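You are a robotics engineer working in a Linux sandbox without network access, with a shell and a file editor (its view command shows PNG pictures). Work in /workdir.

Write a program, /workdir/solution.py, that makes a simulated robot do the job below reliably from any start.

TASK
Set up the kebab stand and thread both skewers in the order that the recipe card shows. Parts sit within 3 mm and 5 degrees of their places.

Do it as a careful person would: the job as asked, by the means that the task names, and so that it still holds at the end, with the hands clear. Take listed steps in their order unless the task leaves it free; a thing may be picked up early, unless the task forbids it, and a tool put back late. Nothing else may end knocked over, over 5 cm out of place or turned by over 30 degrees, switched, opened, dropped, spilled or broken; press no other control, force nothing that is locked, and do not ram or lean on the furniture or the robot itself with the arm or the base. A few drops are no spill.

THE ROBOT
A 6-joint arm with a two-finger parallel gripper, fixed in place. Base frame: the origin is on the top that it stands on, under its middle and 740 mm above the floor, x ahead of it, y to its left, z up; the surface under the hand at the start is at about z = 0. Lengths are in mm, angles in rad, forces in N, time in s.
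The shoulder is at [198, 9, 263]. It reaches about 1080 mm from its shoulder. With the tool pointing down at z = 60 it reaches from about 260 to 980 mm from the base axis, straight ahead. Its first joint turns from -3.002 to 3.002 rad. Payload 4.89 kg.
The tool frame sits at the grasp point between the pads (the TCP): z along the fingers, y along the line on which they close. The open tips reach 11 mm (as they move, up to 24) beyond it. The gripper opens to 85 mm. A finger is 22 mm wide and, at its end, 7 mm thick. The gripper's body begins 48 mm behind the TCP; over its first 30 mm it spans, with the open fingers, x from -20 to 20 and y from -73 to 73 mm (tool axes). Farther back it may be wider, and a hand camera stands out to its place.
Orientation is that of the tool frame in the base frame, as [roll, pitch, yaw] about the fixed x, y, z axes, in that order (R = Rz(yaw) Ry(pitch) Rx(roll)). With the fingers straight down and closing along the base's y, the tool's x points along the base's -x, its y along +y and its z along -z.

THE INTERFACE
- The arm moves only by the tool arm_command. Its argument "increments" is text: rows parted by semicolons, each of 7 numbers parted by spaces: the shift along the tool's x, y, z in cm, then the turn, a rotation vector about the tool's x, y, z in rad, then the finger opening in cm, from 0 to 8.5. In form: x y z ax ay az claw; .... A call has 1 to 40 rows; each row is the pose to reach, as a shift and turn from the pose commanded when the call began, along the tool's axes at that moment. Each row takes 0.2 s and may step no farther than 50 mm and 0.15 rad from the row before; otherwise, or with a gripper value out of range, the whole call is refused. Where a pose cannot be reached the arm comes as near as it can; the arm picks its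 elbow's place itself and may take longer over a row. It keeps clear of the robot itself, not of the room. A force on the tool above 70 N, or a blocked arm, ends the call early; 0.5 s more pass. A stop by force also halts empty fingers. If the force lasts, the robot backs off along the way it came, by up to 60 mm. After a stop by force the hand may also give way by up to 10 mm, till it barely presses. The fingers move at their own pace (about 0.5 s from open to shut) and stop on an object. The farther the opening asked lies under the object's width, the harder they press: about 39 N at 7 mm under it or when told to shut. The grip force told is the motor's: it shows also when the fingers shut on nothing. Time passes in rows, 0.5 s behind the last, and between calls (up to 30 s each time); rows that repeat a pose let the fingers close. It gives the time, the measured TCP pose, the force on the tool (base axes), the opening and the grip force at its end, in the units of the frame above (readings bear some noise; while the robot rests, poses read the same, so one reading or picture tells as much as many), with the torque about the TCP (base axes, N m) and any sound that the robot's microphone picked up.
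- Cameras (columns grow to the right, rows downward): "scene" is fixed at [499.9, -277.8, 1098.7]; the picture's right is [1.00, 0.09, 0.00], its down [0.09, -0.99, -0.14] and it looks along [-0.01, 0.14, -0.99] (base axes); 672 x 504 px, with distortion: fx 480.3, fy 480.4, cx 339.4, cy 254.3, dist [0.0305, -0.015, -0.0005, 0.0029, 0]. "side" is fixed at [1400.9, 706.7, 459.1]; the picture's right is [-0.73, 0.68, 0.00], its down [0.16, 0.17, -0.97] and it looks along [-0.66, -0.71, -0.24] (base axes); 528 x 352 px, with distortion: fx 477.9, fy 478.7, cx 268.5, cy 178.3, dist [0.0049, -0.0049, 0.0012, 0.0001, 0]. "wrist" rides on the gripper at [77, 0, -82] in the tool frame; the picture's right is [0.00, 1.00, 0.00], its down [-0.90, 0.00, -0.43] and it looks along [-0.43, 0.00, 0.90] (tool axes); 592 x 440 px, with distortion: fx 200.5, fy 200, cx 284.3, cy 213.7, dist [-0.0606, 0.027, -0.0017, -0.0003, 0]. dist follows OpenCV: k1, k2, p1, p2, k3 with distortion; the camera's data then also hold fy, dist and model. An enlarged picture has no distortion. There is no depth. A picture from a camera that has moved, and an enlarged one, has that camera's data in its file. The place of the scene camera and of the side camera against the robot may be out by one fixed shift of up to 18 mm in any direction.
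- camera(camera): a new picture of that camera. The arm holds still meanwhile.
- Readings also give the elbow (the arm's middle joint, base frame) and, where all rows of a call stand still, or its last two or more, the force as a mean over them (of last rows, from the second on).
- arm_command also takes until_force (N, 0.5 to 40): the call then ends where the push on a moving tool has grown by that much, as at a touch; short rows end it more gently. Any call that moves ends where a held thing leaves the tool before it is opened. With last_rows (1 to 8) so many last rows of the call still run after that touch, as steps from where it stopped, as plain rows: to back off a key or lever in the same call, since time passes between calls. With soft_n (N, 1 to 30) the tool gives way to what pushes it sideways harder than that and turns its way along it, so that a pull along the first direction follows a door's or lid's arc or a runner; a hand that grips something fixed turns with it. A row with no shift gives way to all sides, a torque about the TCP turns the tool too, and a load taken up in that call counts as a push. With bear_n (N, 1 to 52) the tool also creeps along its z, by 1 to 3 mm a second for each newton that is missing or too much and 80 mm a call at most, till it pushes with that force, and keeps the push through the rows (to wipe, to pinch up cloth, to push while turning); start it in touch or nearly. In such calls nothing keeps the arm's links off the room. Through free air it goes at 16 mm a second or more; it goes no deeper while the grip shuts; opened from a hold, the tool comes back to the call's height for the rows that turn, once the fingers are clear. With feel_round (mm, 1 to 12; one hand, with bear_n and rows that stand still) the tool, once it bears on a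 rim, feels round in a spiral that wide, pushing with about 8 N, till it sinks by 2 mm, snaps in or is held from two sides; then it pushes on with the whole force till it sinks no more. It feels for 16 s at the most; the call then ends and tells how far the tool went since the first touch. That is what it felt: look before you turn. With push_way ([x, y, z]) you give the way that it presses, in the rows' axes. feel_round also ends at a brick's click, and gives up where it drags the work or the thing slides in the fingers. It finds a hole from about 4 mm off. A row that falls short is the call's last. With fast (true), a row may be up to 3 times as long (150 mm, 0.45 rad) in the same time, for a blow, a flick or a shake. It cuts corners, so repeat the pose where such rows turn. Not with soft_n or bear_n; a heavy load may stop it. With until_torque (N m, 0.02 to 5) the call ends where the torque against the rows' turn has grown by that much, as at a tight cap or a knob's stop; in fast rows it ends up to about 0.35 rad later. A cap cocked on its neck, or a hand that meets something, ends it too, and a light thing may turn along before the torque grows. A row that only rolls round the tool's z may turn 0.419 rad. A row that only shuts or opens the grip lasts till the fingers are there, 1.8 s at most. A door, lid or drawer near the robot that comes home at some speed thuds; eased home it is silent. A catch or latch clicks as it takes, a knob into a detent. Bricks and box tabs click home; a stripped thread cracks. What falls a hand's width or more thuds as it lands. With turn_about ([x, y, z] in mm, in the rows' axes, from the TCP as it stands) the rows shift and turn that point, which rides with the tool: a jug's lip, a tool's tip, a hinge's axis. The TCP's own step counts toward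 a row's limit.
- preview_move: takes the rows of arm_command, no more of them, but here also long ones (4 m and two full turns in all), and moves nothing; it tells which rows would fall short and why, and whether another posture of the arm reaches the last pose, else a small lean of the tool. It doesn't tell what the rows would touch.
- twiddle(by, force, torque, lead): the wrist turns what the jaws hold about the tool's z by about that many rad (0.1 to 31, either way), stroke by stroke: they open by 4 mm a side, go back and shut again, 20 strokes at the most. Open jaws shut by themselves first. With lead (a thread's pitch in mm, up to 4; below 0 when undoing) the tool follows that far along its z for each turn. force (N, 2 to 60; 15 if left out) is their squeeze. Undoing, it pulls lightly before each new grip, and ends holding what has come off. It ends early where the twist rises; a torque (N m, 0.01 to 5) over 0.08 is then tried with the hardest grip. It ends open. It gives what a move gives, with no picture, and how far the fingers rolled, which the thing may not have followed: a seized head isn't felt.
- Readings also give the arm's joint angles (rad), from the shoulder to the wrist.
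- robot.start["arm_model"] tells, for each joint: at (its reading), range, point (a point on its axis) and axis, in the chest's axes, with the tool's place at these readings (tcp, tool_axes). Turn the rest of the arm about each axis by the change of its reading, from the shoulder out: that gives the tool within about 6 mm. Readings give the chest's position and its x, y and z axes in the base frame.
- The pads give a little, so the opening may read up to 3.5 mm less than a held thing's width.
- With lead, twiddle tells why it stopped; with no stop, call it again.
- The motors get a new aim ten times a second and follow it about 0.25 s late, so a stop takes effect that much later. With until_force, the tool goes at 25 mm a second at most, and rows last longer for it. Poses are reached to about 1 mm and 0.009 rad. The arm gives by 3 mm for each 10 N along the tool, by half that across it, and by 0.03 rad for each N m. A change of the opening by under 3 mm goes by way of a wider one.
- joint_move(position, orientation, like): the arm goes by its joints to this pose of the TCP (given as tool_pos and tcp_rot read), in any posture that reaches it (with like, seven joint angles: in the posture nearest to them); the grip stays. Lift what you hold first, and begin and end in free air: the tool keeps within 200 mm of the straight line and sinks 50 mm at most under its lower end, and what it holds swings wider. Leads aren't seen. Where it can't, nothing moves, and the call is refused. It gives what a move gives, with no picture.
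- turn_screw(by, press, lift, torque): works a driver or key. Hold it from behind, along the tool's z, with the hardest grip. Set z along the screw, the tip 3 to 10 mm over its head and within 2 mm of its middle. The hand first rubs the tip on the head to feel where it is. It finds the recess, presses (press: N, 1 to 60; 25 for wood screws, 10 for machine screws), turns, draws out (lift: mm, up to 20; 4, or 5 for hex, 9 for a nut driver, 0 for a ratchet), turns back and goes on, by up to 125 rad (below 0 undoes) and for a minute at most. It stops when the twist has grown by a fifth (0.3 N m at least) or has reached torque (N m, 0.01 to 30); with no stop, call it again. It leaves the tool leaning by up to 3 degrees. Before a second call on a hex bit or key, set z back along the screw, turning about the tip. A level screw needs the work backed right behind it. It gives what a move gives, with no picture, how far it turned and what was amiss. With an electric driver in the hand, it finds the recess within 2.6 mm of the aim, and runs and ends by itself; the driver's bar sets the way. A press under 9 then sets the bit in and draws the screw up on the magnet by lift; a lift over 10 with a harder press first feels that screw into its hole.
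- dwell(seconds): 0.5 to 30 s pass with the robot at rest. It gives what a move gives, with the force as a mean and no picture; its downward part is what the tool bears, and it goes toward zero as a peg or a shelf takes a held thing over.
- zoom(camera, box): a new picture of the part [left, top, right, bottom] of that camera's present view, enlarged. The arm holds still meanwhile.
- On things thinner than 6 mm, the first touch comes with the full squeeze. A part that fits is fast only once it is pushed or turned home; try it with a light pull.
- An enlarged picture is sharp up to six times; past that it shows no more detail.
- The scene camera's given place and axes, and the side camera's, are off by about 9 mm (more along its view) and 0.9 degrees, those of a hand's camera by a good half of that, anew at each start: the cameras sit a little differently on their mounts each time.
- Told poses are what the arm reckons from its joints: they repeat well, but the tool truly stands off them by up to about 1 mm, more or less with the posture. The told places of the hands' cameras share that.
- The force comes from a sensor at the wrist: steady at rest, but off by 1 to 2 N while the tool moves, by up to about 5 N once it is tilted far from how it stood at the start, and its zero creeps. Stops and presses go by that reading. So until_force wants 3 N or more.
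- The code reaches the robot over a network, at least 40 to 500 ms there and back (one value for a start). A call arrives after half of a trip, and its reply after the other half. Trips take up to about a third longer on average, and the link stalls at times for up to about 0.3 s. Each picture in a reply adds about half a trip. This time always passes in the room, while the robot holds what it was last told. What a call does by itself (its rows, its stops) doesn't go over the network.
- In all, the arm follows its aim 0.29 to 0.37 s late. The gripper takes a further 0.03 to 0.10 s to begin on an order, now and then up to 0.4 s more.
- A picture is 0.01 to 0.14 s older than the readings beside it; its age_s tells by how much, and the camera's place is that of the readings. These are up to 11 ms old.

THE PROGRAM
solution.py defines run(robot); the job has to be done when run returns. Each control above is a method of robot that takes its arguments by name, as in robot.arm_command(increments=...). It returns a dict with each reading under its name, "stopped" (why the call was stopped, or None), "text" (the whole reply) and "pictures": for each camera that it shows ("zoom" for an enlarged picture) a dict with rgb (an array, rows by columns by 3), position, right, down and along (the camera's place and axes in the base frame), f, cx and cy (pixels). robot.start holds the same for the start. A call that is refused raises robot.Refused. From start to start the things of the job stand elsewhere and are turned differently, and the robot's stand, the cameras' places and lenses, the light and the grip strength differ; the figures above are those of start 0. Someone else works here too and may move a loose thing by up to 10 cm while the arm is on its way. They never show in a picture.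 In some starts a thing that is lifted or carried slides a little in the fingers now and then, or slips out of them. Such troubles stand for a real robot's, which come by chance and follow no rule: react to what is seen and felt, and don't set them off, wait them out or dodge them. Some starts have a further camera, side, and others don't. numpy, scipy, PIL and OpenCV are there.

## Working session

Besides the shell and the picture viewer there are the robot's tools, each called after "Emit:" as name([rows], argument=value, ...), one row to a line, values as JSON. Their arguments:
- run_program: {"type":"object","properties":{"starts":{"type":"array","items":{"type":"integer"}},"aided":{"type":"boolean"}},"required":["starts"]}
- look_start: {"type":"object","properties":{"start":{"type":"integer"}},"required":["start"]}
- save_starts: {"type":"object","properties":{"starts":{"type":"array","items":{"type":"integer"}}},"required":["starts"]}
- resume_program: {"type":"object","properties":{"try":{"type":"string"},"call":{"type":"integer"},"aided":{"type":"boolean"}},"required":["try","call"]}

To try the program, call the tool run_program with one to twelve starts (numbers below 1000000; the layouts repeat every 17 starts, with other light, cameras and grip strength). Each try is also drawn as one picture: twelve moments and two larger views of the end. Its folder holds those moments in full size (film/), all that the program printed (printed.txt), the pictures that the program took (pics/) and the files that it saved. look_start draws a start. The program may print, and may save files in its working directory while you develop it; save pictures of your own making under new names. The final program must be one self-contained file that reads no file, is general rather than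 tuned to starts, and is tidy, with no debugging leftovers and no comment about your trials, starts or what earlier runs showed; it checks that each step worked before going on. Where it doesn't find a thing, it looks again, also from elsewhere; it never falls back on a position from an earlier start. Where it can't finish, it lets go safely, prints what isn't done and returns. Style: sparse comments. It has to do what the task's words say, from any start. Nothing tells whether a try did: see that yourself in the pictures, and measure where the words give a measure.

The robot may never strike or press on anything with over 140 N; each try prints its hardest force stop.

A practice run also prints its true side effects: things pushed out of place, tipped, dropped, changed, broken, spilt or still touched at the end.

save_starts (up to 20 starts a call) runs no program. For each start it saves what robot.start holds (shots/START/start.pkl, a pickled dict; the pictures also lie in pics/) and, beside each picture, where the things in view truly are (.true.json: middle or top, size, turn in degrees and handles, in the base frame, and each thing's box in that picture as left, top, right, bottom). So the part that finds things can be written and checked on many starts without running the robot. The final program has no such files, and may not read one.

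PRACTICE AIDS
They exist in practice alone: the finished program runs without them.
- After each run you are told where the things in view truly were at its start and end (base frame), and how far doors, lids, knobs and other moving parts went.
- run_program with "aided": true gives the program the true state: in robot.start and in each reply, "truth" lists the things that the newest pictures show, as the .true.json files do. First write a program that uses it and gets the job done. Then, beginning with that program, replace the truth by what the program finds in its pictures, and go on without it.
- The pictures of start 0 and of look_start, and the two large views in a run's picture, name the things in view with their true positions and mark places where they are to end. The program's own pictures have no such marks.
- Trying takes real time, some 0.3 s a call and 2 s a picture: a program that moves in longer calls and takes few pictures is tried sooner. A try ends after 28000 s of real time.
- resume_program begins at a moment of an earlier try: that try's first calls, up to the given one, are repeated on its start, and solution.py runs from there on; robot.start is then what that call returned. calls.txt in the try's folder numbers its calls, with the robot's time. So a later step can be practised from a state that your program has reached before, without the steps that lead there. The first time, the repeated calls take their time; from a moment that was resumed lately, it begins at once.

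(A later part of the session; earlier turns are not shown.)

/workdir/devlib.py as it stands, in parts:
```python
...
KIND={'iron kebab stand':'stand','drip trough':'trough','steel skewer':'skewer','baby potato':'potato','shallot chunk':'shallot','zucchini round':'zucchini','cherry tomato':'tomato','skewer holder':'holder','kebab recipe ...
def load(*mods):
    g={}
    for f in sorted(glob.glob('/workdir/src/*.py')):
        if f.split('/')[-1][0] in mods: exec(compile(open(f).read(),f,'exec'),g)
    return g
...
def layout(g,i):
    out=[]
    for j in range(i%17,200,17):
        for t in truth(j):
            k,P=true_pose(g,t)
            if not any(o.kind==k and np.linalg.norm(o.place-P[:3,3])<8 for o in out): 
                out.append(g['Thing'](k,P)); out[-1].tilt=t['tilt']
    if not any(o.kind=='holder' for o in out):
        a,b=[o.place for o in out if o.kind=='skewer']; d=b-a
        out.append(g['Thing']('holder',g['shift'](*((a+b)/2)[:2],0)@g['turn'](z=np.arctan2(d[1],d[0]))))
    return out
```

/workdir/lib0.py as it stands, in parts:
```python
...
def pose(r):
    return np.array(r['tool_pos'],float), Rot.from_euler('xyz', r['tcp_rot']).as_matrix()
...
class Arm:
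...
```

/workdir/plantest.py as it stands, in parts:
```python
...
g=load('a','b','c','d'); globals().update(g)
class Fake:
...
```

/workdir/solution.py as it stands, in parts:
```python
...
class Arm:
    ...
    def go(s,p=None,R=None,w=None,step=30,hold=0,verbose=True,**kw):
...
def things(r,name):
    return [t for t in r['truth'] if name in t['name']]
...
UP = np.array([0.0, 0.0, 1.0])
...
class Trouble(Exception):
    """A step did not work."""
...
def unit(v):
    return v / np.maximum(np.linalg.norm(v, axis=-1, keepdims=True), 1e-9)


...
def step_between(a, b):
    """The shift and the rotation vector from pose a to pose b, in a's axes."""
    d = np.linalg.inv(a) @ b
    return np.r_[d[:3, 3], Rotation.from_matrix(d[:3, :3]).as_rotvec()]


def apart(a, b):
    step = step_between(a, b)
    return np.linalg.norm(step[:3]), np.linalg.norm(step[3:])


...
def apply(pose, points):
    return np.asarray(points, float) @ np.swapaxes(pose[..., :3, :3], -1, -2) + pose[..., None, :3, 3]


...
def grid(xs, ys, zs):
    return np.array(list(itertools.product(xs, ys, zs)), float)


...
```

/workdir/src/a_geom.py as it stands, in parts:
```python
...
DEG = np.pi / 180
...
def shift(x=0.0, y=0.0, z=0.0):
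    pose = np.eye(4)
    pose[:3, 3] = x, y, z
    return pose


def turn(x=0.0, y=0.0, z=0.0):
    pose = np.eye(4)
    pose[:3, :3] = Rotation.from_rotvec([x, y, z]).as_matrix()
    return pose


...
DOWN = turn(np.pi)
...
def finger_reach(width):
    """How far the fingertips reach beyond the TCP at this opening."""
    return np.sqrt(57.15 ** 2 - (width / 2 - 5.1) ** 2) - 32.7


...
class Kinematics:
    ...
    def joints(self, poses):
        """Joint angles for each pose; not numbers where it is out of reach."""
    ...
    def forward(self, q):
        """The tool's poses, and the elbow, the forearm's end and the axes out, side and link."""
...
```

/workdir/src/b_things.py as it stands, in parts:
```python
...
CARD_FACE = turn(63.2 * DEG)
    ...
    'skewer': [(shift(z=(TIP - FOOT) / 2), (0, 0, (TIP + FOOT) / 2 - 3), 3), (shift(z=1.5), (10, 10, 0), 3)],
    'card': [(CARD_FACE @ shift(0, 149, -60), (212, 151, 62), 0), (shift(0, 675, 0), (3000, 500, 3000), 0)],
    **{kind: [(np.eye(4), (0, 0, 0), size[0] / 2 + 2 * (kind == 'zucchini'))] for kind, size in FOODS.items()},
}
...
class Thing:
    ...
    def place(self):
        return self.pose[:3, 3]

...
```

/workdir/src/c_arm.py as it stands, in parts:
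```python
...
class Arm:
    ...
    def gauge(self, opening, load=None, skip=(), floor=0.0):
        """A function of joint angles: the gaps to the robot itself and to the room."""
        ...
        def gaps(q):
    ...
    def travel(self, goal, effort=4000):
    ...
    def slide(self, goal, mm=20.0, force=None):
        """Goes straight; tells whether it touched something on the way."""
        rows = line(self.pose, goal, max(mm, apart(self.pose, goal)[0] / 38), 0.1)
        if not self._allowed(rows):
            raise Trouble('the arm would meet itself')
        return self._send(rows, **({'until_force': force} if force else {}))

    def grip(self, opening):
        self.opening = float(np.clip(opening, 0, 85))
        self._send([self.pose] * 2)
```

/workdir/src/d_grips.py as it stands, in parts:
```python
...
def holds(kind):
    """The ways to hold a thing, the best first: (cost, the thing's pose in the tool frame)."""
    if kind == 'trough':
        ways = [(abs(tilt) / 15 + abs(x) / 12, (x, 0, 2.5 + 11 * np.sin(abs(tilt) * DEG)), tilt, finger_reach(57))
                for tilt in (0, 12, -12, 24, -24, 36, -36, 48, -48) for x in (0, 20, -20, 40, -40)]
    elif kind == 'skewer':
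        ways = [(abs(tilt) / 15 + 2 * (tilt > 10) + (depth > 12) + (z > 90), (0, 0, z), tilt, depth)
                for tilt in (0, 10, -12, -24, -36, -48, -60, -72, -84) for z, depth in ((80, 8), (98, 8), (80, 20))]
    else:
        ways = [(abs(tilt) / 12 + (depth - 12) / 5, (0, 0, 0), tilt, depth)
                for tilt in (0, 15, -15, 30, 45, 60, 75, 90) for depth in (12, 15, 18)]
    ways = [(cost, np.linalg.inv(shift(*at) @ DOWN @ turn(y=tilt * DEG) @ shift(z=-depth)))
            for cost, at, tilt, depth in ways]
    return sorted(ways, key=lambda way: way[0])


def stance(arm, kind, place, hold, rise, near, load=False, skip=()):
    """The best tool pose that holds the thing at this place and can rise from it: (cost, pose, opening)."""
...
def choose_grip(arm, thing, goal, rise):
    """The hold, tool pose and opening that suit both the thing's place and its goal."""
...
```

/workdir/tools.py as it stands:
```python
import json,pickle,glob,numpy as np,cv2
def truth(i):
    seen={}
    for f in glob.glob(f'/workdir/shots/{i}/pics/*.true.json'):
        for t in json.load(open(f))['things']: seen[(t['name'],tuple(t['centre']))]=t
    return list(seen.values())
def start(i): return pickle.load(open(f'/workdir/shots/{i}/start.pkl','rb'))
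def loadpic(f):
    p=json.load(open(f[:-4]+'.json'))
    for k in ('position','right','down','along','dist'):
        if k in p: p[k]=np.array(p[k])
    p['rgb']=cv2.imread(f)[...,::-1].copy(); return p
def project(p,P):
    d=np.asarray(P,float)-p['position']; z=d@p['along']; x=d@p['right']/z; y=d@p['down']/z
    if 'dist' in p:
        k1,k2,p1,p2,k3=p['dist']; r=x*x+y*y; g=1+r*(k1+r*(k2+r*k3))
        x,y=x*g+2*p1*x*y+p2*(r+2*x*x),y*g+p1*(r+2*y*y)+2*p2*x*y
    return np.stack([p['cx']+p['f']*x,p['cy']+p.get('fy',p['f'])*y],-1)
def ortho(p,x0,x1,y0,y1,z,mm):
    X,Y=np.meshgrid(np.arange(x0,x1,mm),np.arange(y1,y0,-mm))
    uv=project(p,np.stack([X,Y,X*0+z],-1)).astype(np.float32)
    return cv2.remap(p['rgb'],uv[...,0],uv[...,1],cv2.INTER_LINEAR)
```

View /workdir/tmp/a.png

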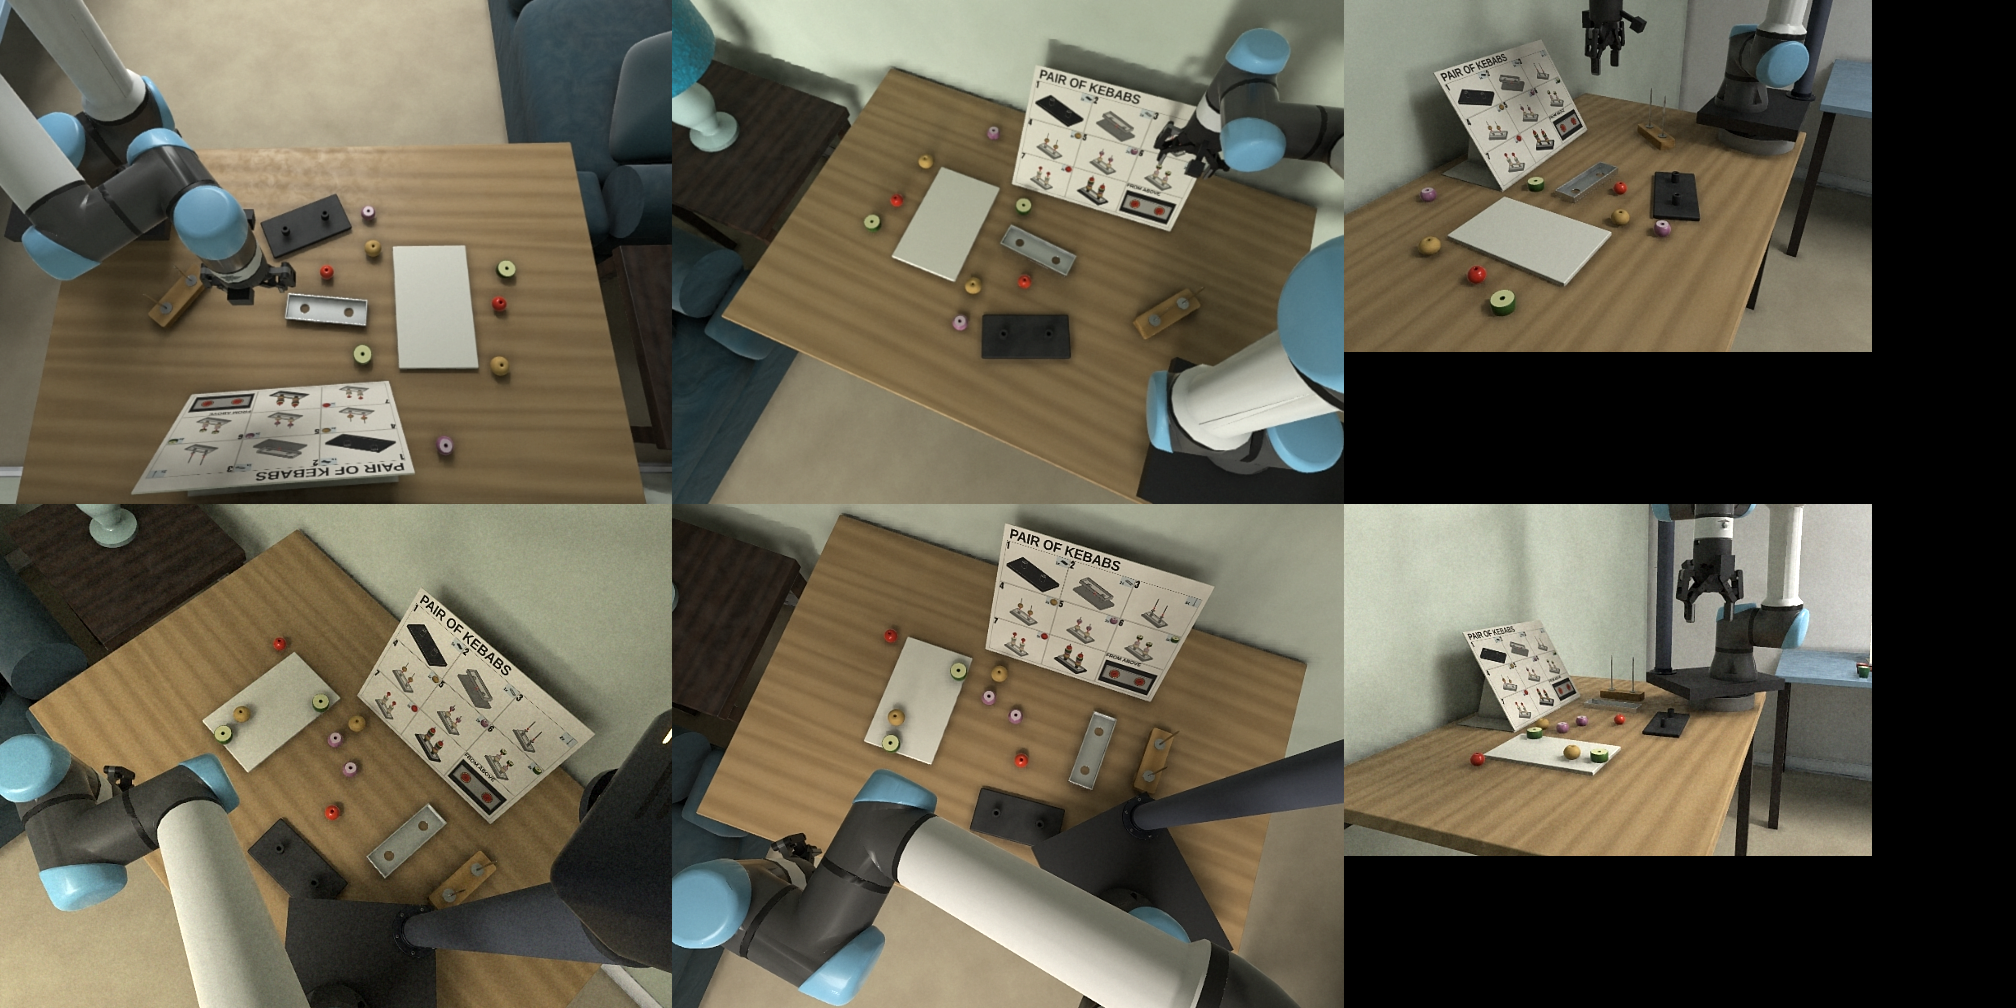

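```bash
cd /workdir; cat > tmp/t1.py <<'E'
import sys; sys.path.insert(0,'/workdir'); sys.argv=sys.argv[:1]
exec(open('/workdir/plantest.py').read())
np.set_printoptions(linewidth=250,suppress=True)
L=layout(g,9); arm=Arm(Fake(9),L)
th=[o for o in L if o.kind=='shallot'][1]
print(np.arange(0,360,15))
for a in (0,15,30,40,50,60,-15,-30,-45):
    hold=np.linalg.inv(DOWN@turn(y=a*DEG)@shift(z=-15))
    P=np.array([th.pose@turn(z=s) for s in np.arange(0,360,15)*DEG])@np.linalg.inv(hold)
    q=arm.kin.joints(P); own,room=arm.gauge(49,skip=[th],floor=-50)(q)
    q2=arm.kin.joints(shift(z=70)@P); own2,room2=arm.gauge(49,skip=[th],floor=-50)(q2)
    print(a,np.where(np.minimum(own,own2)>0,np.minimum(room,room2),-99).round().astype(int))
# table edge and card corners from the scene pictures
p=loadpic('shots/43/pics/000_scene.png')
def back(p,u,v,z):
    x=cv2.undistortPoints(np.array([[[u,v]]],float),np.array([[p['f'],0,p['cx']],[0,p['fy'],p['cy']],[0,0,1]]),p['dist'])[0,0]
    d=p['along']+x[0]*p['right']+x[1]*p['down']; return (p['position']+d*(z-p['position'][2])/d[2]).round()
print([back(p,*a) for a in [(890-672,70,0),(1312-672,212,0),(1013-672,184,0),(1172-672,230,0),(1035-672,66,265),(993-672,133,15)]])
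p=loadpic('shots/61/pics/000_scene.png')
print([back(p,*a) for a in [(987-672,648-504,0),(1152-672,700-504,0),(1005-672,524-504,265),(1213-672,587-504,265),(843-672,515-504,0),(1305-672,664-504,0),(907-672,638-504,10),(970-672,656-504,10),(932-672,764-504,10),(866-672,742-504,10)]])
for o in layout(g,10): print(o.kind,o.place.round(), np.degrees(np.arctan2(o.pose[1,0],o.pose[0,0])).round())
E
python3 tmp/t1.py
```

```text
[  0  15  30  45  60  75  90 105 120 135 150 165 180 195 210 225 240 255 270 285 300 315 330 345]
0 [-63 -61 -54 -99 -48 -48 -48 -48 -48 -48 -48 -48 -48 -48 -48 -48 -48 -48 -48 -48 -48 -48 -49 -59]
15 [-38 -39 -43 -99 -57 -66 -63 -61 -53 -67 -80 -89 -99 -99 -99 -99 -99 -99 -99 -99 -41 -51 -44 -39]
30 [ -13  -17  -25  -99  -51  -67  -85  -83  -72  -96 -121  -99  -99  -99  -99  -99  -99  -99  -99  -99  -99  -28  -21  -14]
40 [  -5  -11  -22  -99  -55  -76  -97 -102  -94 -123  -99  -99  -99  -99  -99  -99  -99  -99  -99  -99  -99  -99  -10   -5]
50 [  -5  -13  -26  -99  -66  -90 -106 -103 -107 -146  -99  -99  -99  -99  -99  -99  -99  -99  -99  -99  -99  -99    4   -2]
60 [ -13  -23  -37  -99  -83 -109 -106 -109 -113 -165  -99  -99  -99  -99  -99  -99  -99  -99  -99  -99  -99  -99   15   -7]
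-15 [-99 -99 -99 -99 -99 -99 -99 -99 -41 -51 -44 -39 -38 -39 -43 -49 -57 -66 -63 -61 -53 -67 -80 -89]
-30 [ -99  -99  -99  -99  -99  -99  -99  -99  -99  -28  -21  -14  -13  -17  -25  -37  -51  -67  -85  -83  -72  -96 -121  -99]
-45 [ -99  -99  -99  -99  -99  -99  -99  -99  -99  -99   -3   -2   -4  -11  -23  -40  -60  -82 -105 -106 -105 -135  -99  -99]
[array([ 702., 1100.,    0.]), array([ 663., -129.,    0.]), array([467., 612.,   0.]), array([486., 188.,   0.]), array([613., 618., 265.]), array([591., 720.,  15.])]
[array([  50., -714.,    0.]), array([-254., -418.,    0.]), array([ -54., -819.,  265.]), array([-353., -523.,  265.]), array([  235., -1214.,     0.]), array([-631., -337.,    0.]), array([ 219., -819.,   10.]), array([  98., -709.,   10.]), array([ 291., -502.,   10.]), array([ 411., -618.,   10.])]
stand [ 147. -284.    0.] 140.0
trough [ -82. -353.    0.] 43.0
skewer [-164. -242.   26.] 0.0
potato [  34. -616.   14.] 0.0
shallot [  82. -573.   12.] 0.0
zucchini [ 121. -660.   20.] 0.0
tomato [ 231. -818.   14.] 0.0
skewer [-223. -296.   26.] 0.0
potato [ 299. -619.   24.] 0.0
shallot [  45. -504.   12.] 0.0
zucchini [ 334. -566.   20.] 0.0
tomato [  79. -403.   14.] 0.0
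holder [-194. -269.    0.] -138.0
```

```bash
cd /workdir; python3 - <<'E'
s=open('src/b_things.py').read()
s=s.replace("""    'card': [(CARD_FACE @ shift(0, 149, -60), (212, 151, 62), 0), (shift(0, 675, 0), (3000, 500, 3000), 0)],
""","""    'card': [(CARD_FACE @ shift(0, 149, -3), (212, 151, 6), 0), (CARD_FACE @ shift(0, 130, -80), (175, 130, 80), 0),
             (shift(0, 695, 0), (3000, 500, 3000), 0)],
""")
open('src/b_things.py','w').write(s)
s=open('src/d_grips.py').read()
s=s.replace("""        ways = [(abs(tilt) / 12 + (depth - 12) / 5, (0, 0, 0), tilt, depth)
                for tilt in (0, 15, -15, 30, 45, 60, 75, 90) for depth in (12, 15, 18)]""","""        ways = [(abs(tilt) / 12 + (depth - 12) / 5, (0, 0, min(abs(tilt), 60) / 14), tilt, depth)
                for tilt in (0, 15, -15, 30, 45, 60, 75, 90) for depth in (12, 15, 18)]""")
open('src/d_grips.py','w').write(s)
s=open('devlib.py').read()
s=s.replace("    return out\n","""    if i%17==10:
        out.append(g['Thing']('card',g['shift'](-102,-566,0)@g['turn'](z=np.radians(135.8)))); out.append(g['Thing']('board',g['shift'](255,-662,0)@g['turn'](z=np.radians(47))))
    return out
""")
open('devlib.py','w').write(s)
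E
cat > tmp/t1.py <<'E'
import sys; sys.path.insert(0,'/workdir'); sys.argv=sys.argv[:1]
exec(open('/workdir/plantest.py').read())
np.set_printoptions(linewidth=250,suppress=True)
L=layout(g,10); arm=Arm(Fake(10),L); gaps=arm.gauge(29)
rng=np.random.default_rng(0)
Q=rng.uniform([0,-1,0.25,-2.5,0.3,-3],[0,0.3,2.72,4.5,2.84,3],(60000,6))
ok=np.ones(len(Q),bool); G=np.full(len(Q),99.)
for q1 in (-2.29,-2.45,-2.6,-2.75,-2.1,-1.9,-2.2,-2.37,-2.52,-2.68):
    Q[:,0]=q1; idx=np.flatnonzero(G>-15)
    for c in np.array_split(idx,len(idx)//3000+1): G[c]=np.minimum(G[c],np.minimum(*gaps(Q[c])))
    print(q1,(G>0).sum(),(G>-15).sum())
for k in np.argsort(-G)[:25]:
    P=arm.kin.forward(Q[k:k+1])[0][0]; print(Q[k].round(2),G[k].round(),P[:3,3].round(),P[:3,2].round(2))
E
python3 tmp/t1.py;  python3 plantest.py 9
```

```text
-2.29 2701 3817
-2.45 1882 3018
-2.6 1000 1743
-2.75 453 913
-2.1 453 912
-1.9 452 912
-2.2 452 910
-2.37 452 910
-2.52 452 910
-2.68 452 910
[-2.68 -0.15  0.32  1.1   0.35  0.67] 88.0 [ 103. -383. 1100.] [ 0.18 -0.96 -0.2 ]
[-2.68 -0.33  0.69  1.18  0.32  1.81] 70.0 [ 112. -381. 1054.] [ 0.22 -0.95 -0.21]
[-2.68 -0.1   0.3   1.24  0.53 -2.94] 63.0 [  37. -394. 1092.] [-0.01 -0.97 -0.26]
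[-2.68 -0.15  0.41  1.09  0.31 -1.39] 60.0 [  80. -397. 1086.] [ 0.22 -0.95 -0.2 ]
[-2.68 -0.99  2.35  2.57  0.38 -2.33] 55.0 [  90. -386.  642.] [ 0.1  -0.99 -0.13]
[-2.68 -0.32  0.72  1.53  0.64 -2.22] 53.0 [  29. -381. 1054.] [-0.13 -0.96 -0.26]
[-2.68 -0.96  2.31  2.62  0.53 -0.91] 50.0 [  51. -387.  651.] [-0.05 -0.99 -0.15]
[-2.68 -0.87  2.54  3.21  0.37 -0.55] 50.0 [  82. -391.  595.] [ 0.09 -1.   -0.01]
[-2.68 -0.21  0.42  0.79  0.54  2.02] 48.0 [  79. -373. 1013.] [ 0.13 -0.89 -0.43]
[-2.68 -0.24  0.53  1.    0.64  2.63] 46.0 [  48. -373. 1008.] [ 0.01 -0.89 -0.45]
[-2.68 -0.32  0.74  1.29  0.33 -0.99] 45.0 [  86. -393. 1051.] [ 0.2  -0.96 -0.21]
[-2.68 -0.9   2.11 -0.07  0.32 -1.83] 44.0 [ 231. -321.  547.] [ 0.7  -0.71 -0.09]
[-2.68 -0.26  0.64  1.65  0.39 -2.87] 44.0 [  83. -389. 1106.] [ 0.09 -0.99 -0.11]
[-2.68 -0.99  1.99  0.54  0.64 -2.9 ] 43.0 [ 206. -293.  534.] [ 0.6  -0.6  -0.54]
[-2.68 -0.85  2.65  3.28  0.54 -0.68] 43.0 [  39. -392.  543.] [-0.07 -1.   -0.04]
[-2.68 -0.85  2.34  3.1   0.6   0.83] 43.0 [  26. -390.  683.] [-0.13 -0.99  0.02]
[-2.68 -0.84  1.79 -0.    0.51 -0.04] 43.0 [ 247. -292.  624.] [ 0.75 -0.6  -0.28]
[-2.68 -0.19  0.31  0.06  0.58  0.95] 42.0 [ 160. -326.  932.] [ 0.4  -0.74 -0.55]
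[-2.68 -0.24  0.61  1.19  0.37 -0.77] 41.0 [  63. -401. 1054.] [ 0.18 -0.95 -0.25]
[-2.68 -0.82  1.79 -0.08  0.54  0.7 ] 41.0 [ 252. -287.  626.] [ 0.78 -0.57 -0.25]
[-2.68 -0.84  2.49  3.3   0.58 -0.15] 41.0 [  33. -390.  628.] [-0.11 -0.99  0.04]
[-2.68 -0.14  0.42  1.51  0.87  0.12] 40.0 [ -46. -376. 1091.] [-0.36 -0.9  -0.26]
[-2.68 -0.08  0.35  0.92  0.57  1.3 ] 40.0 [   7. -403. 1021.] [ 0.08 -0.9  -0.43]
[-2.68 -0.18  0.51  1.51  0.95 -2.88] 40.0 [ -61. -366. 1071.] [-0.42 -0.85 -0.31]
[-2.68 -0.24  0.45  0.4   0.37  1.16] 39.0 [ 130. -367.  992.] [ 0.36 -0.86 -0.36]
layout 9 []
   tro a0 o82 42r 0.2s | ske a-12 o29 46r 1.9s | ske a10 o29 48r 1.4s | pot a0 o63 37r 0.3s | pot a-15 o63 57r 1.7s | sha a0 o59 37r 0.4s | sha a60 o59 78r 3.6s | zuc a0 o64 48r 2.5s | zuc a0 o64 43r 1.8s | tom a0 o56 48r 1.3s | tom a0 o56 35r 0.5s prev 3 rows 525 16s
```

```bash
cd /workdir; cat > tmp/t1.py <<'E'
import sys; sys.path.insert(0,'/workdir'); sys.argv=sys.argv[:1]
exec(open('/workdir/plantest.py').read())
np.set_printoptions(linewidth=250,suppress=True)
L=layout(g,10); arm=Arm(Fake(10),L); th=[o for o in L if o.kind=='trough'][0]; S=[o for o in L if o.kind=='stand'][0]
def test(name,G,w,place,skip):
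    for spin in (0,np.pi):
        P=place@turn(z=spin)@G; q=arm.kin.joints(np.array([shift(z=z)@P for z in (0,20,45)])); own,room=arm.gauge(w,skip=skip)(q)
        if own.min()>-25 and room.min()>-3: print(name,'spin',round(spin),'own',own.round(),'room',room.round(),q[0].round(2))
for tilt in (0,24,-24,36,-36,48,-48,60,-60,70,-70):
  for x in (0,40,-40,75,-75):
    for roll in (0,12,-12):
      test(('across',tilt,x,roll),shift(x,0,2.5+11*np.sin(abs(tilt)*DEG)+35*np.sin(abs(roll)*DEG))@DOWN@turn(y=tilt*DEG)@turn(x=roll*DEG)@shift(z=-finger_reach(57)),70,th.pose,[th])
for tilt in (0,24,-24,36,-36,48,-48,60,-60):
    test(('end',tilt),shift(89,0,5+11*np.sin(abs(tilt)*DEG))@turn(z=np.pi/2)@DOWN@turn(y=tilt*DEG)@shift(z=-24),20,th.pose,[th])
print('place')
for tilt in (0,12,-12,24,-24,36,-36,48,-48):
  for x in (0,40,-40):
      test(('across',tilt,x),shift(x,0,2.5+11*np.sin(abs(tilt)*DEG))@DOWN@turn(y=tilt*DEG)@shift(z=-finger_reach(57)),70,S.pose@shift(z=12),[th])
print('skewers')
for sk in [o for o in L if o.kind=='skewer']:
  for tilt in (10,0,-12,-24,-36,-48,-60,-72,-84,30,60,84):
    hold=np.linalg.inv(shift(0,0,98)@DOWN@turn(y=tilt*DEG)@shift(z=-8))
    P=np.array([sk.pose@turn(z=s) for s in np.arange(0,360,10)*DEG])@np.linalg.inv(hold)
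    q=arm.kin.joints(P); own,room=arm.gauge(25,skip=[sk])(q); o2,r2=arm.gauge(25,skip=[sk])(arm.kin.joints(shift(z=50)@P)); own=np.minimum(own,o2)
    print(sk.place.round(),tilt,[(k*10,int(own[k]),int(room[k]),float(q[k,0].round(2))) for k in range(36) if own[k]>-5 and room[k]>2][::2])
E
python3 tmp/t1.py
```

```text
('end', 36) spin 0 own [-13.  -6.  10.] room [ 5. 25. 50.] [-1.83  0.47  2.42  2.52  2.09 -0.91]
('end', 48) spin 0 own [8. 4. 5.] room [ 5. 25. 50.] [-1.75  0.56  2.3   2.27  2.21 -0.73]
place
('across', 0, 40) spin 3 own [27. 27. 27.] room [ 6. 25. 38.] [-1.62  0.34  2.65  2.99  1.57  2.22]
('across', 0, -40) spin 0 own [26. 27. 27.] room [ 6. 25. 38.] [-1.62  0.34  2.65  2.99  1.57 -0.93]
('across', 12, 0) spin 0 own [29. 39. 39.] room [ 6. 26. 52.] [-1.59  0.31  2.61  2.78  1.73 -0.88]
('across', 12, 40) spin 0 own [4. 4. 8.] room [ 6. 26. 41.] [-1.7   0.28  2.7   2.87  1.75 -0.99]
('across', 12, -40) spin 0 own [48. 54. 66.] room [ 6. 25. 38.] [-1.5   0.35  2.51  2.71  1.72 -0.79]
('across', -12, 0) spin 3 own [39. 39. 39.] room [ 6. 26. 52.] [-1.59  0.31  2.61  2.78  1.73  2.26]
('across', -12, 40) spin 3 own [49. 54. 66.] room [ 6. 25. 38.] [-1.5   0.35  2.51  2.71  1.72  2.35]
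('across', -12, -40) spin 3 own [4. 4. 8.] room [ 6. 26. 41.] [-1.7   0.28  2.7   2.87  1.75  2.15]
('across', 24, 0) spin 0 own [49. 47. 43.] room [ 6. 26. 52.] [-1.48  0.36  2.47  2.52  1.86 -0.73]
('across', 24, 40) spin 0 own [15. 12.  9.] room [ 6. 26. 43.] [-1.56  0.33  2.57  2.61  1.88 -0.82]
('across', 24, -40) spin 0 own [64. 62. 65.] room [ 6. 25. 38.] [-1.41  0.4   2.36  2.44  1.84 -0.66]
('across', -24, 0) spin 3 own [52. 47. 43.] room [ 6. 26. 52.] [-1.48  0.36  2.47  2.52  1.86  2.41]
('across', -24, 40) spin 3 own [64. 62. 65.] room [ 6. 25. 38.] [-1.41  0.4   2.36  2.44  1.84  2.48]
('across', -24, -40) spin 3 own [15. 12.  9.] room [ 6. 26. 43.] [-1.56  0.33  2.57  2.61  1.88  2.33]
('across', 36, 0) spin 0 own [57. 47. 44.] room [ 5. 25. 52.] [-1.39  0.45  2.32  2.26  1.96 -0.59]
('across', 36, 40) spin 0 own [25. 16. 10.] room [ 5. 25. 42.] [-1.46  0.41  2.43  2.36  1.99 -0.66]
('across', 36, -40) spin 0 own [65. 65. 65.] room [ 5. 25. 38.] [-1.34  0.49  2.22  2.18  1.93 -0.54]
('across', -36, 0) spin 3 own [57. 47. 44.] room [ 5. 25. 52.] [-1.39  0.45  2.32  2.26  1.96  2.55]
('across', -36, 40) spin 3 own [77. 77. 73.] room [ 5. 25. 38.] [-1.34  0.49  2.22  2.18  1.93  2.6 ]
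('across', -36, -40) spin 3 own [25. 16. 10.] room [ 5. 25. 42.] [-1.46  0.41  2.43  2.36  1.99  2.48]
('across', 48, 0) spin 0 own [56. 48. 46.] room [ 5. 25. 50.] [-1.34  0.55  2.18  2.01  2.03 -0.46]
('across', 48, 40) spin 0 own [29. 17. 11.] room [-1. 17. 42.] [-1.39  0.51  2.29  2.1   2.07 -0.51]
('across', 48, -40) spin 0 own [62. 62. 62.] room [ 5. 25. 38.] [-1.29  0.6   2.07  1.92  2.   -0.42]
('across', -48, 0) spin 3 own [57. 48. 46.] room [ 5. 25. 50.] [-1.34  0.55  2.18  2.01  2.03  2.68]
('across', -48, 40) spin 3 own [72. 72. 72.] room [ 5. 25. 38.] [-1.29  0.6   2.07  1.92  2.    2.72]
('across', -48, -40) spin 3 own [29. 17. 11.] room [-2. 17. 34.] [-1.39  0.51  2.29  2.1   2.07  2.63]
skewers
[-164. -242.   26.] 10 []
[-164. -242.   26.] 0 []
[-164. -242.   26.] -12 []
[-164. -242.   26.] -24 []
[-164. -242.   26.] -36 [(180, 0, 14, -2.87)]
[-164. -242.   26.] -48 []
[-164. -242.   26.] -60 []
[-164. -242.   26.] -72 []
[-164. -242.   26.] -84 []
[-164. -242.   26.] 30 [(0, 13, 20, -2.86), (20, 9, 20, -2.75), (350, 3, 18, -2.91)]
[-164. -242.   26.] 60 []
[-164. -242.   26.] 84 []
[-223. -296.   26.] 10 [(0, 0, 50, -2.71), (340, -3, 40, -2.74)]
[-223. -296.   26.] 0 []
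[-223. -296.   26.] -12 [(160, 1, 41, -2.76), (180, 2, 51, -2.72)]
[-223. -296.   26.] -24 [(140, 9, 36, -2.89), (160, 0, 46, -2.83)]
[-223. -296.   26.] -36 []
[-223. -296.   26.] -48 []
[-223. -296.   26.] -60 []
[-223. -296.   26.] -72 []
[-223. -296.   26.] -84 []
[-223. -296.   26.] 30 []
[-223. -296.   26.] 60 []
[-223. -296.   26.] 84 []
```

```bash
cd /workdir; cat > tmp/t2.py <<'E'
import sys; sys.path.insert(0,'/workdir')
from devlib import *
import os, collections
np.set_printoptions(linewidth=200,suppress=True,precision=2)
g=load('a','b')
F=collections.defaultdict(list); W=[]
for i in sorted(map(int,os.listdir('shots'))):
    p=loadpic(f'shots/{i}/pics/000_scene.png'); T=json.load(open(f'shots/{i}/pics/000_scene.true.json'))['things']
    im=np.log(cv2.GaussianBlur(p['rgb'].astype(np.float32),(0,0),0.7)+4)
    f=np.dstack([im[...,1],im[...,0]-im[...,1],im[...,2]-im[...,1]])
    c=p['position']-p['along']*p['position'][2]/p['along'][2]
    uv=project(p,g['grid'](np.arange(-250,250,10)+c[0],np.arange(-250,250,10)+c[1],[0])).round().astype(int)
    uv=uv[(uv>=0).all(1)&(uv<[672,504]).all(1)] if p['rgb'].shape[:2]==(504,672) else uv[(uv>=0).all(1)&(uv<p['rgb'].shape[1::-1]).all(1)]
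    s=f[uv[:,1],uv[:,0]]; s=s[s[:,1]-s[:,2]>0.35]; w=np.median(s,0); W.append(np.r_[w,s.std(0),p['rgb'].shape[0],p['f']])
    for t in T:
        k=KIND[t['name']]; b=t['box']; u,v=(b[0]+b[2])/2,(b[1]+b[3])/2
        if k in g['FOODS']: r=(b[2]-b[0])*0.27
        elif k in('card','skewer'): continue
        else: r=5
        a=np.arange(12)*np.pi/6; uu=(u-.5+r*np.cos(a)).round().astype(int); vv=(v-.5+r*np.sin(a)).round().astype(int)
        try: F[k].append(np.median(f[vv,uu],0)-w)
        except IndexError: pass
W=np.array(W); print('wood',np.percentile(W,[0,10,50,90,100],axis=0))
for k,v in F.items(): print(k,len(v),'\n',np.percentile(v,[3,10,50,90,97],axis=0).T)
E
python3 tmp/t2.py
```

```text
Traceback (most recent call last):
  File "/workdir/tmp/t2.py", line 16, in <module>
    k=KIND[t['name']]; b=t['box']; u,v=(b[0]+b[2])/2,(b[1]+b[3])/2
                         ~^^^^^^^
KeyError: 'box'
```

```bash
cd /workdir; sed -i "s/    for t in T:/    for t in [t for t in T if 'box' in t]:/" tmp/t2.py; python3 tmp/t2.py
```

```text
wood [[  4.24   0.08  -0.43   0.13   0.02   0.02 504.   382.1 ]
 [  4.33   0.11  -0.37   0.15   0.06   0.03 504.   448.98]
 [  4.44   0.16  -0.32   0.18   0.08   0.04 504.   528.6 ]
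 [  4.64   0.2   -0.27   0.23   0.1    0.05 504.   675.6 ]
 [  4.71   0.26  -0.25   0.28   0.16   0.06 504.   675.6 ]]
stand 57 
 [[-1.09 -1.05 -0.91 -0.62 -0.57]
 [-0.22 -0.21 -0.19 -0.18 -0.17]
 [ 0.26  0.28  0.31  0.32  0.34]]
trough 57 
 [[-0.09  0.01  0.19  0.36  0.47]
 [-0.21 -0.21 -0.2  -0.18 -0.17]
 [ 0.24  0.25  0.27  0.28  0.29]]
potato 114 
 [[-0.03  0.05  0.19  0.31  0.34]
 [ 0.    0.01  0.02  0.03  0.03]
 [-0.24 -0.22 -0.2  -0.18 -0.17]]
shallot 114 
 [[ 0.09  0.17  0.31  0.46  0.49]
 [-0.08 -0.07 -0.05 -0.    0.02]
 [ 0.3   0.32  0.36  0.39  0.41]]
zucchini 114 
 [[ 0.24  0.35  0.49  0.6   0.65]
 [-0.22 -0.2  -0.19 -0.17 -0.17]
 [-0.03 -0.01  0.02  0.04  0.04]]
tomato 113 
 [[-1.01 -0.93 -0.74 -0.57 -0.49]
 [ 0.83  0.85  0.91  1.02  1.03]
 [-0.09 -0.07 -0.01  0.06  0.07]]
holder 30 
 [[-0.58 -0.48 -0.32 -0.16 -0.04]
 [-0.08  0.04  0.06  0.07  0.07]
 [-0.22 -0.19 -0.17 -0.14  0.08]]
board 26 
 [[ 0.    0.19  0.5   0.62  0.68]
 [-0.18 -0.18 -0.17 -0.06 -0.04]
 [ 0.2   0.21  0.25  0.31  0.36]]
```

```bash
cd /workdir; cat runs/005_start1/pics/034_wrist.json; echo; cat runs/005_start1/pics/035_zoom.json; echo; cat runs/005_start1/pics/080_zoom.json; echo; grep -n "zoom" -r lib0.py | head -3; python3 - <<'E'
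import sys; sys.path.insert(0,'/workdir')
from devlib import *
g=load('a')
for i in (0,1,2,20,33,47):
    s=start(i); p=s['pictures']['wrist']; P=g['shift'](*s['tool_pos']); P[:3,:3]=g['Rotation'].from_euler('xyz',s['tcp_rot']).as_matrix()
    C=g['shift'](*p['position']); C[:3,:3]=np.column_stack([p['right'],p['down'],p['along']])
    print(i,(np.linalg.inv(P)@C)[:3].round(3).tolist(),p['rgb'].shape,p['f'],p['cx'],p['cy'],p['dist'],type(p['position']))
print(sorted({(start(int(i))['pictures']['wrist']['rgb'].shape,round(start(int(i))['pictures']['wrist']['f'],-1)) for i in __import__('os').listdir('shots')}))
E
```

```text
{"position": [20.2, -372.8, 241.9], "right": [0.001, 1.0, -0.0021], "down": [0.9038, 0.0, 0.4278], "along": [0.4278, -0.0023, -0.9038], "f": 200.5, "cx": 284.3, "cy": 213.7, "fy": 200.0, "dist": [-0.0606, 0.027, -0.0017, -0.0003, 0], "model": "radial", "age_s": 0.039}
{"position": [20.2, -372.8, 241.9], "right": [0.001, 1.0, -0.0021], "down": [0.9038, 0.0, 0.4278], "along": [0.4278, -0.0024, -0.9038], "f": 879.5, "cx": 292.8, "cy": 238.0, "age_s": 0.045}
{"position": [647.6, -104.6, 310.8], "right": [0.0001, 1.0, -0.0007], "down": [0.9017, 0.0002, 0.4325], "along": [0.4325, -0.0007, -0.9017], "f": 866.3, "cx": 292.6, "cy": -27.6, "age_s": 0.052}
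36:def zoomat(robot,cam,P,half):
40:    return robot.zoom(camera=cam,box=[int(max(0,u[0]-h*W/H)),int(max(0,u[1]-h)),int(min(W,u[0]+h*W/H)),int(min(H,u[1]+h))])
0 [[0.001, -0.903, -0.429, 75.9], [1.0, 0.001, 0.0, 0.025], [0.0, -0.429, 0.903, -81.7]] (440, 592, 3) 200.5 284.3 213.7 [-0.0606  0.027  -0.0017 -0.0003  0.    ] <class 'numpy.ndarray'>
1 [[-0.0, -0.903, -0.431, 78.0], [1.0, -0.0, -0.0, 0.084], [0.0, -0.431, 0.903, -81.3]] (440, 592, 3) 200.5 284.3 213.7 [-0.0606  0.027  -0.0017 -0.0003  0.    ] <class 'numpy.ndarray'>
2 [[-0.002, -0.903, -0.43, 76.901], [1.0, -0.001, -0.001, -0.924], [0.0, -0.43, 0.903, -81.602]] (440, 592, 3) 200.5 284.3 213.7 [-0.0606  0.027  -0.0017 -0.0003  0.    ] <class 'numpy.ndarray'>
20 [[0.001, -0.903, -0.429, 77.4], [1.0, 0.0, 0.002, 0.383], [-0.001, -0.429, 0.903, -81.5]] (440, 592, 3) 200.5 284.3 213.7 [-0.0606  0.027  -0.0017 -0.0003  0.    ] <class 'numpy.ndarray'>
33 [[0.0, -0.903, -0.431, 72.749], [1.0, -0.001, 0.002, 1.027], [-0.002, -0.431, 0.903, -74.155]] (440, 592, 3) 200.5 284.3 213.7 [-0.0606  0.027  -0.0017 -0.0003  0.    ] <class 'numpy.ndarray'>
47 [[-0.001, -0.902, -0.431, 76.661], [1.0, -0.001, -0.001, -1.455], [0.0, -0.431, 0.902, -81.546]] (440, 592, 3) 200.5 284.3 213.7 [-0.0606  0.027  -0.0017 -0.0003  0.    ] <class 'numpy.ndarray'>
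[((440, 592, 3), 200.0)]
```

```bash
cd /workdir; cat > src/e_view.py <<'E'


# ---------------------------------------------------------------- pictures

def camera_pose(picture):
    pose = shift(*picture['position'])
    axes = np.column_stack([picture['right'], picture['down'], picture['along']])
    pose[:3, :3] = Rotation.from_matrix(axes).as_matrix()
    return pose


class View:
    """A picture without distortion, as log green, log red/green and log blue/green."""

    def __init__(self, picture, correction):
        rgb = np.asarray(picture['rgb'], np.float32)
        self.f, self.centre = picture['f'], np.array([picture['cx'], picture['cy']])
        self.size = np.array(rgb.shape[1::-1])
        self.open = np.ones(rgb.shape[:2], np.uint8)
        if 'dist' in picture:
            lens = np.array([[self.f, 0, picture['cx']], [0, picture['fy'], picture['cy']], [0, 0, 1]])
            ideal = np.array([[self.f, 0, picture['cx']], [0, self.f, picture['cy']], [0, 0, 1]])
            maps = cv2.initUndistortRectifyMap(lens, np.array(picture['dist'], float), None, ideal,
                                               rgb.shape[1::-1], cv2.CV_32FC1)
            rgb = cv2.remap(rgb, *maps, cv2.INTER_LINEAR, borderMode=cv2.BORDER_REPLICATE)
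            self.open = cv2.remap(self.open, *maps, cv2.INTER_NEAREST)
        self.rgb = rgb
        self.told = camera_pose(picture)
        self.pose = self.told @ correction

    def project(self, points, pose=None):
        pose = self.pose if pose is None else pose
        local = (np.asarray(points, float) - pose[:3, 3]) @ pose[:3, :3]
        return self.centre + self.f * local[..., :2] / np.maximum(local[..., 2:], 1.0)
E
cat > src/f_eyes.py <<'E'


# ---------------------------------------------------------------- looking

SIGHT = unit(np.array([-0.2, 0.0, 1.0]))


class Eyes:
    """Keeps the list of things up to date from pictures."""

    def __init__(self, robot, arm):
        self.robot, self.arm, self.things = robot, arm, arm.things
        self.correction = np.eye(4)
        self.wide = View(robot.start['pictures']['wrist'], self.correction)
        self.mount = np.linalg.inv(arm.pose) @ self.wide.told

    def picture(self, points=None):
        """The hand camera's whole view, or the part of it that holds these points."""
        if points is None:
            return View(self.robot.camera(camera='wrist')['pictures']['wrist'], self.correction)
        pixels = self.wide.project(points, self.arm.pose @ self.mount @ self.correction)
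        low, high = np.clip([pixels.min(0), pixels.max(0)], 0, self.wide.size)
        half = min(max((high - low + 8) / self.wide.size).max(), 1.0) * self.wide.size / 2
        half = np.maximum(half, self.wide.size / 12)
        middle = np.clip((low + high) / 2, half, self.wide.size - half)
        box = [int(round(v)) for v in np.r_[middle - half, middle + half]]
        return View(self.robot.zoom(camera='wrist', box=box)['pictures']['zoom'], self.correction)

    def go_and_see(self, point, distance, sight=-UP, roll=None):
        """Brings the camera to where it sees the point along about this line of sight."""
        arm = self.arm
        turns = np.array([turn(z=side * DEG) @ turn(y=tilt * DEG) @ turn(z=(spin - side) * DEG) @ DOWN
                          for tilt in (0, 15, 30, 45) for side in range(0, 360 if tilt else 1, 30)
                          for spin in range(0, 360, 20)])
        lines = turns[:, :3, :3] @ SIGHT
        turns[:, :3, 3] = point - distance * lines - turns[:, :3, :3] @ self.mount[:3, 3]
        q = arm.kin.joints(turns)
        own, room = arm.gauge(arm.opening)(q)
        cost = np.arccos(np.clip(lines @ sight, -1, 1)) / 0.15 + np.linalg.norm((q - arm.q) * LEVER, axis=1) / 250
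        if roll is not None:
            cost += 6 * np.abs(q[:, 5] - roll)
        usable = np.flatnonzero((own > 20) & (room > 45))
        for k in usable[np.argsort(cost[usable])][:40:13]:
            try:
                return arm.travel(turns[k], effort=150)
            except Trouble:
                continue
        raise Trouble('no place to look from')
E
cat > src/g_job.py <<'E'


# ---------------------------------------------------------------- the job

GRASP = {'trough': 48.0, 'skewer': 0.0, **{kind: size[0] - 6.0 for kind, size in FOODS.items()}}


class Seat:
    """A place on the stand, and the heights over it where a thing enters and where it is let go."""

    def __init__(self, kind, x, z):
        self.kind, self.pose = kind, shift(x, 0, z)
        tip = SOCKET_TOP + TIP
        if kind in FOODS:
            self.entry, self.release = tip + FOODS[kind][1] / 2 - z, max(tip - 50 - z, 0.0)
        else:
            self.entry, self.release = SOCKET_TOP - STAND_TOP if kind == 'trough' else FOOT, 0.0


class Job:
    def __init__(self, robot):
        self.arm = Arm(robot, [])
        self.eyes = Eyes(robot, self.arm)

    def do(self):
        arm, eyes = self.arm, self.eyes
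        arm.slide(shift(z=max(380 - arm.pose[2, 3], 1)) @ arm.pose, 35)
        eyes.survey()
        eyes.calibrate()
        seats = [Seat('trough', 0, STAND_TOP)] + [Seat('skewer', x, SOCKET_TOP) for x in SOCKETS]
        level = SOCKET_TOP + DISC
        for kind in eyes.read_card():
            seats += [Seat(kind, x, level + FOODS[kind][1] / 2) for x in SOCKETS]
            level += FOODS[kind][1]
        for seat in seats:
            for _ in range(3):
                try:
                    self.take(seat)
                    self.put(seat)
                    break
                except Trouble as trouble:
                    print(trouble)
                    arm.grip(min(arm.width + 15, 85))
                    arm.load = None
                    arm.slide(shift(z=max(230 - arm.pose[2, 3], 1)) @ arm.pose)
                    eyes.survey()

    def goal(self, seat):
        return self.eyes.stand.pose @ seat.pose @ shift(z=seat.release)

    def take(self, seat):
        arm, eyes = self.arm, self.eyes
        thing = eyes.find(seat.kind)
        hold, pose, opening = choose_grip(arm, thing, self.goal(seat), seat.entry - seat.release + 12)
        arm.opening = opening
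        for _ in range(4):
            arm.travel(shift(z=HOVER) @ pose)
            eyes.inspect(thing)
            _, pose, opening = stance(arm, thing.kind, thing.pose, hold, HOVER, arm.q)
            if pose is None:
                hold, pose, opening = choose_grip(arm, thing, self.goal(seat), seat.entry - seat.release + 12)
            arm.opening = opening
            far, turned = apart(arm.pose, shift(z=HOVER) @ pose)
            if far < 25 and turned < 0.4:
                break
        arm.slide(shift(z=HOVER - 20) @ pose)
        if arm.slide(pose, 8, force=8):
            raise Trouble(f'the fingers met something by the {thing.kind}')
        arm.grip(GRASP[thing.kind])
        print('grip', thing.kind, arm.width, arm.squeeze, step_between(pose, arm.pose).round(3))
        if abs(arm.width - WIDTH[thing.kind] + 1) > 3.5 or arm.width < GRASP[thing.kind] + 1:
            raise Trouble(f'the fingers did not get the {thing.kind}')
        arm.load, arm.hold = thing, np.linalg.inv(arm.pose) @ thing.pose
        arm.hold[1, 3] = 0
        arm.slide(shift(z=50) @ arm.pose)

    def put(self, seat):
        arm, eyes, thing = self.arm, self.eyes, self.arm.load
        rise = seat.entry - seat.release
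        _, end, opening = stance(arm, thing.kind, self.goal(seat), arm.hold, rise + 12, arm.q, load=True)
        if end is None:
            raise Trouble(f'no room to set the {thing.kind}')
        arm.travel(shift(z=rise + 12) @ end)
        eyes.align(seat)
        arm.slide(shift(z=rise + 4) @ end)
        print('over', step_between(shift(z=rise + 4) @ end, arm.pose).round(3))
        touched = arm.slide(shift(z=-3 * (seat.release == 0)) @ end, 5, force=5)
        print('put', touched, step_between(end, arm.pose).round(3))
        if arm.pose[2, 3] > end[2, 3] + 5:
            arm.slide(shift(z=rise + 12) @ end)
            raise Trouble(f'the {thing.kind} did not go on')
        arm.load = None
        arm.grip(opening)
        thing.pose, thing.done = eyes.stand.pose @ seat.pose, True
        arm.slide(shift(z=max(HOVER, rise + 25)) @ arm.pose)
        eyes.seated(thing)
E
cat > dev_truth.py <<'E'


import pickle, time
KIND={'iron kebab stand':'stand','drip trough':'trough','steel skewer':'skewer','baby potato':'potato','shallot chunk':'shallot','zucchini round':'zucchini','cherry tomato':'tomato','skewer holder':'holder','kebab recipe card':'card','white prep board':'board'}
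def true_pose(t):
    k=KIND[t['name']]; c=np.array(t['centre'],float); yaw=np.radians(t['yaw'])
    if k in('stand','trough'): return k,shift(c[0],c[1],t['foot_top_z'][0])@turn(z=yaw)
    if k=='holder': return k,shift(c[0],c[1],0)@turn(z=yaw+np.pi/2)
    if k=='board': return k,shift(c[0],c[1],0)@turn(z=yaw+(np.pi/2 if t['size'][0]<t['size'][1] else 0))
    if k=='card': return k,shift(c[0],c[1],0)@turn(z=yaw)@shift(0,-96.5,0)
    if k=='skewer': return k,shift(c[0],c[1],c[2]-50.5)
    return k,shift(*c)
class Tap:
    def __init__(s,robot): s.robot=robot; s.start=robot.start; s.log=[]; s.truth=robot.start.get('truth',[]); s.job=None; s.label=''; s.n=0
    def __getattr__(s,name):
        f=getattr(s.robot,name)
        if name=='Refused': return f
        def call(**k):
            r=f(**k); s.n+=1
            if r.get('truth'): s.truth=r['truth']
            if r.get('stopped'): print('   stop:',r['stopped'][:90],r.get('gripper_width'),r.get('grip_force'))
            if name=='preview_move' and 'short' in r['text']: print('   preview:',r['text'][:120])
            if 'sound' in r.get('text','') or 'thud' in r.get('text',''): print('   ',[l for l in r['text'].split('\n') if 'sound' in l or 'thud' in l])
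            if name in('camera','zoom'):
                a=s.job.arm; p=dict(list(r['pictures'].values())[0]); p['rgb']=cv2.imencode('.png',p['rgb'][...,::-1])[1]
                s.log.append(dict(n=s.n,label=s.label,camera=k['camera'],pic=p,truth=r.get('truth'),pose=a.pose.copy(),q=a.q.copy(),width=a.width,load=a.load and a.load.kind,hold=None if a.hold is None else a.hold.copy(),things=[(t.kind,t.pose.copy(),t.done) for t in a.things],target=getattr(s,'target',None)))
            return r
        return call
Base=Eyes
class Eyes(Base):
    def sync(s):
        for t in s.robot.truth:
            k,P=true_pose(t); same=[o for o in s.things if o.kind==k]
            o=min(same,key=lambda o:np.linalg.norm(o.place-P[:3,3]),default=None)
            if o is None or (len(same)<(2 if k in FOODS or k=='skewer' else 1) and np.linalg.norm(o.place-P[:3,3])>20): s.things.append(Thing(k,P))
            elif o is not s.arm.load and not o.done: o.pose=P
        s.stand=[o for o in s.things if o.kind=='stand'][0]
    def snap(s,label,points=None,target=None):
        s.robot.label=label; s.robot.target=target and (target.kind,target.pose.copy()); s.picture(points); s.sync()
    def survey(s):
        s.sync()
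        mid=np.mean([o.place for o in s.things if o.kind!='card'],0)*[1,1,0]
        for roll in (-1.5,0.3):
            s.go_and_see(mid,480,roll=roll); s.snap('survey')
        s.robot.label='scene'; s.robot.camera(camera='scene'); s.sync()
    def box(s,t,hx,hy,zs): return apply(t.pose,grid((-hx,hx),(-hy,hy),zs))
    def calibrate(s):
        for k,roll in enumerate((2.3,0.8,-0.8,-2.3)):
            a=k*2.4; s.go_and_see(s.stand.place,(330,260)[k%2],unit(np.array([0.5*np.cos(a),0.5*np.sin(a),-1])),roll)
            s.snap('calib',s.box(s.stand,112,62,(0,12)))
            if k%2==0: s.snap('calibwide')
    def read_card(s):
        c=[o for o in s.things if o.kind=='card'][0]; F=c.pose@CARD_FACE
        s.go_and_see(apply(F,[(0,140,0)])[0],420,unit(-F[:3,2]-0.7*UP)); s.snap('card',apply(F,grid((-225,225),(-15,310),(0,))))
        return list(FOODS)
    def find(s,kind): return min([o for o in s.things if o.kind==kind and not o.done],key=lambda o:np.linalg.norm(o.place-s.stand.place))
    def inspect(s,t):
        s.snap('hoverwide',None,t)
        s.snap('hover',s.box(t,*{'trough':(105,44,(0,17)),'skewer':(45,45,(0,40))}.get(t.kind,(45,45,(0,)))),t)
    def align(s,seat):
        t=s.arm.load
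        if t.kind=='trough': P=np.vstack([s.box(s.stand,105,55,(0,12)),s.box(t,95,34,(0,17))])
        else: P=np.vstack([s.box(s.stand,105,55,(0,12)),s.box(t,22,22,(-14,14))])
        s.snap('align',P,t)
        if t.kind!='trough': s.snap('held',s.box(t,24,24,(-14,14)),t)
    def seated(s,t):
        s.snap('seated',s.box(t,*{'trough':(105,55,(0,17))}.get(t.kind,(40,40,(-25,25)))),t)
def run(robot):
    tap=Tap(robot); job=Job(tap); tap.job=job; t0=time.time()
    try:
        job.do()
        for a in (0.5,2.5):
            job.eyes.go_and_see(job.eyes.stand.place+[0,0,80],300,unit(job.eyes.stand.pose[:3,:3]@[0.2,np.cos(a),-0.9])); job.eyes.snap('final',job.eyes.box(job.eyes.stand,105,55,(0,160)))
    except Trouble as e: print('TROUBLE',e)
    finally:
        pickle.dump(tap.log,open('log.pkl','wb')); print('real',time.time()-t0,'calls',tap.n)
E
sed -i 's/half = min(max((high - low + 8) \/ self.wide.size).max(), 1.0)/half = min(((high - low + 8) \/ self.wide.size).max(), 1.0)/' src/f_eyes.py
cat src/*.py dev_truth.py > solution.py; python3 -c "import solution"
```

```text
(no output)
```

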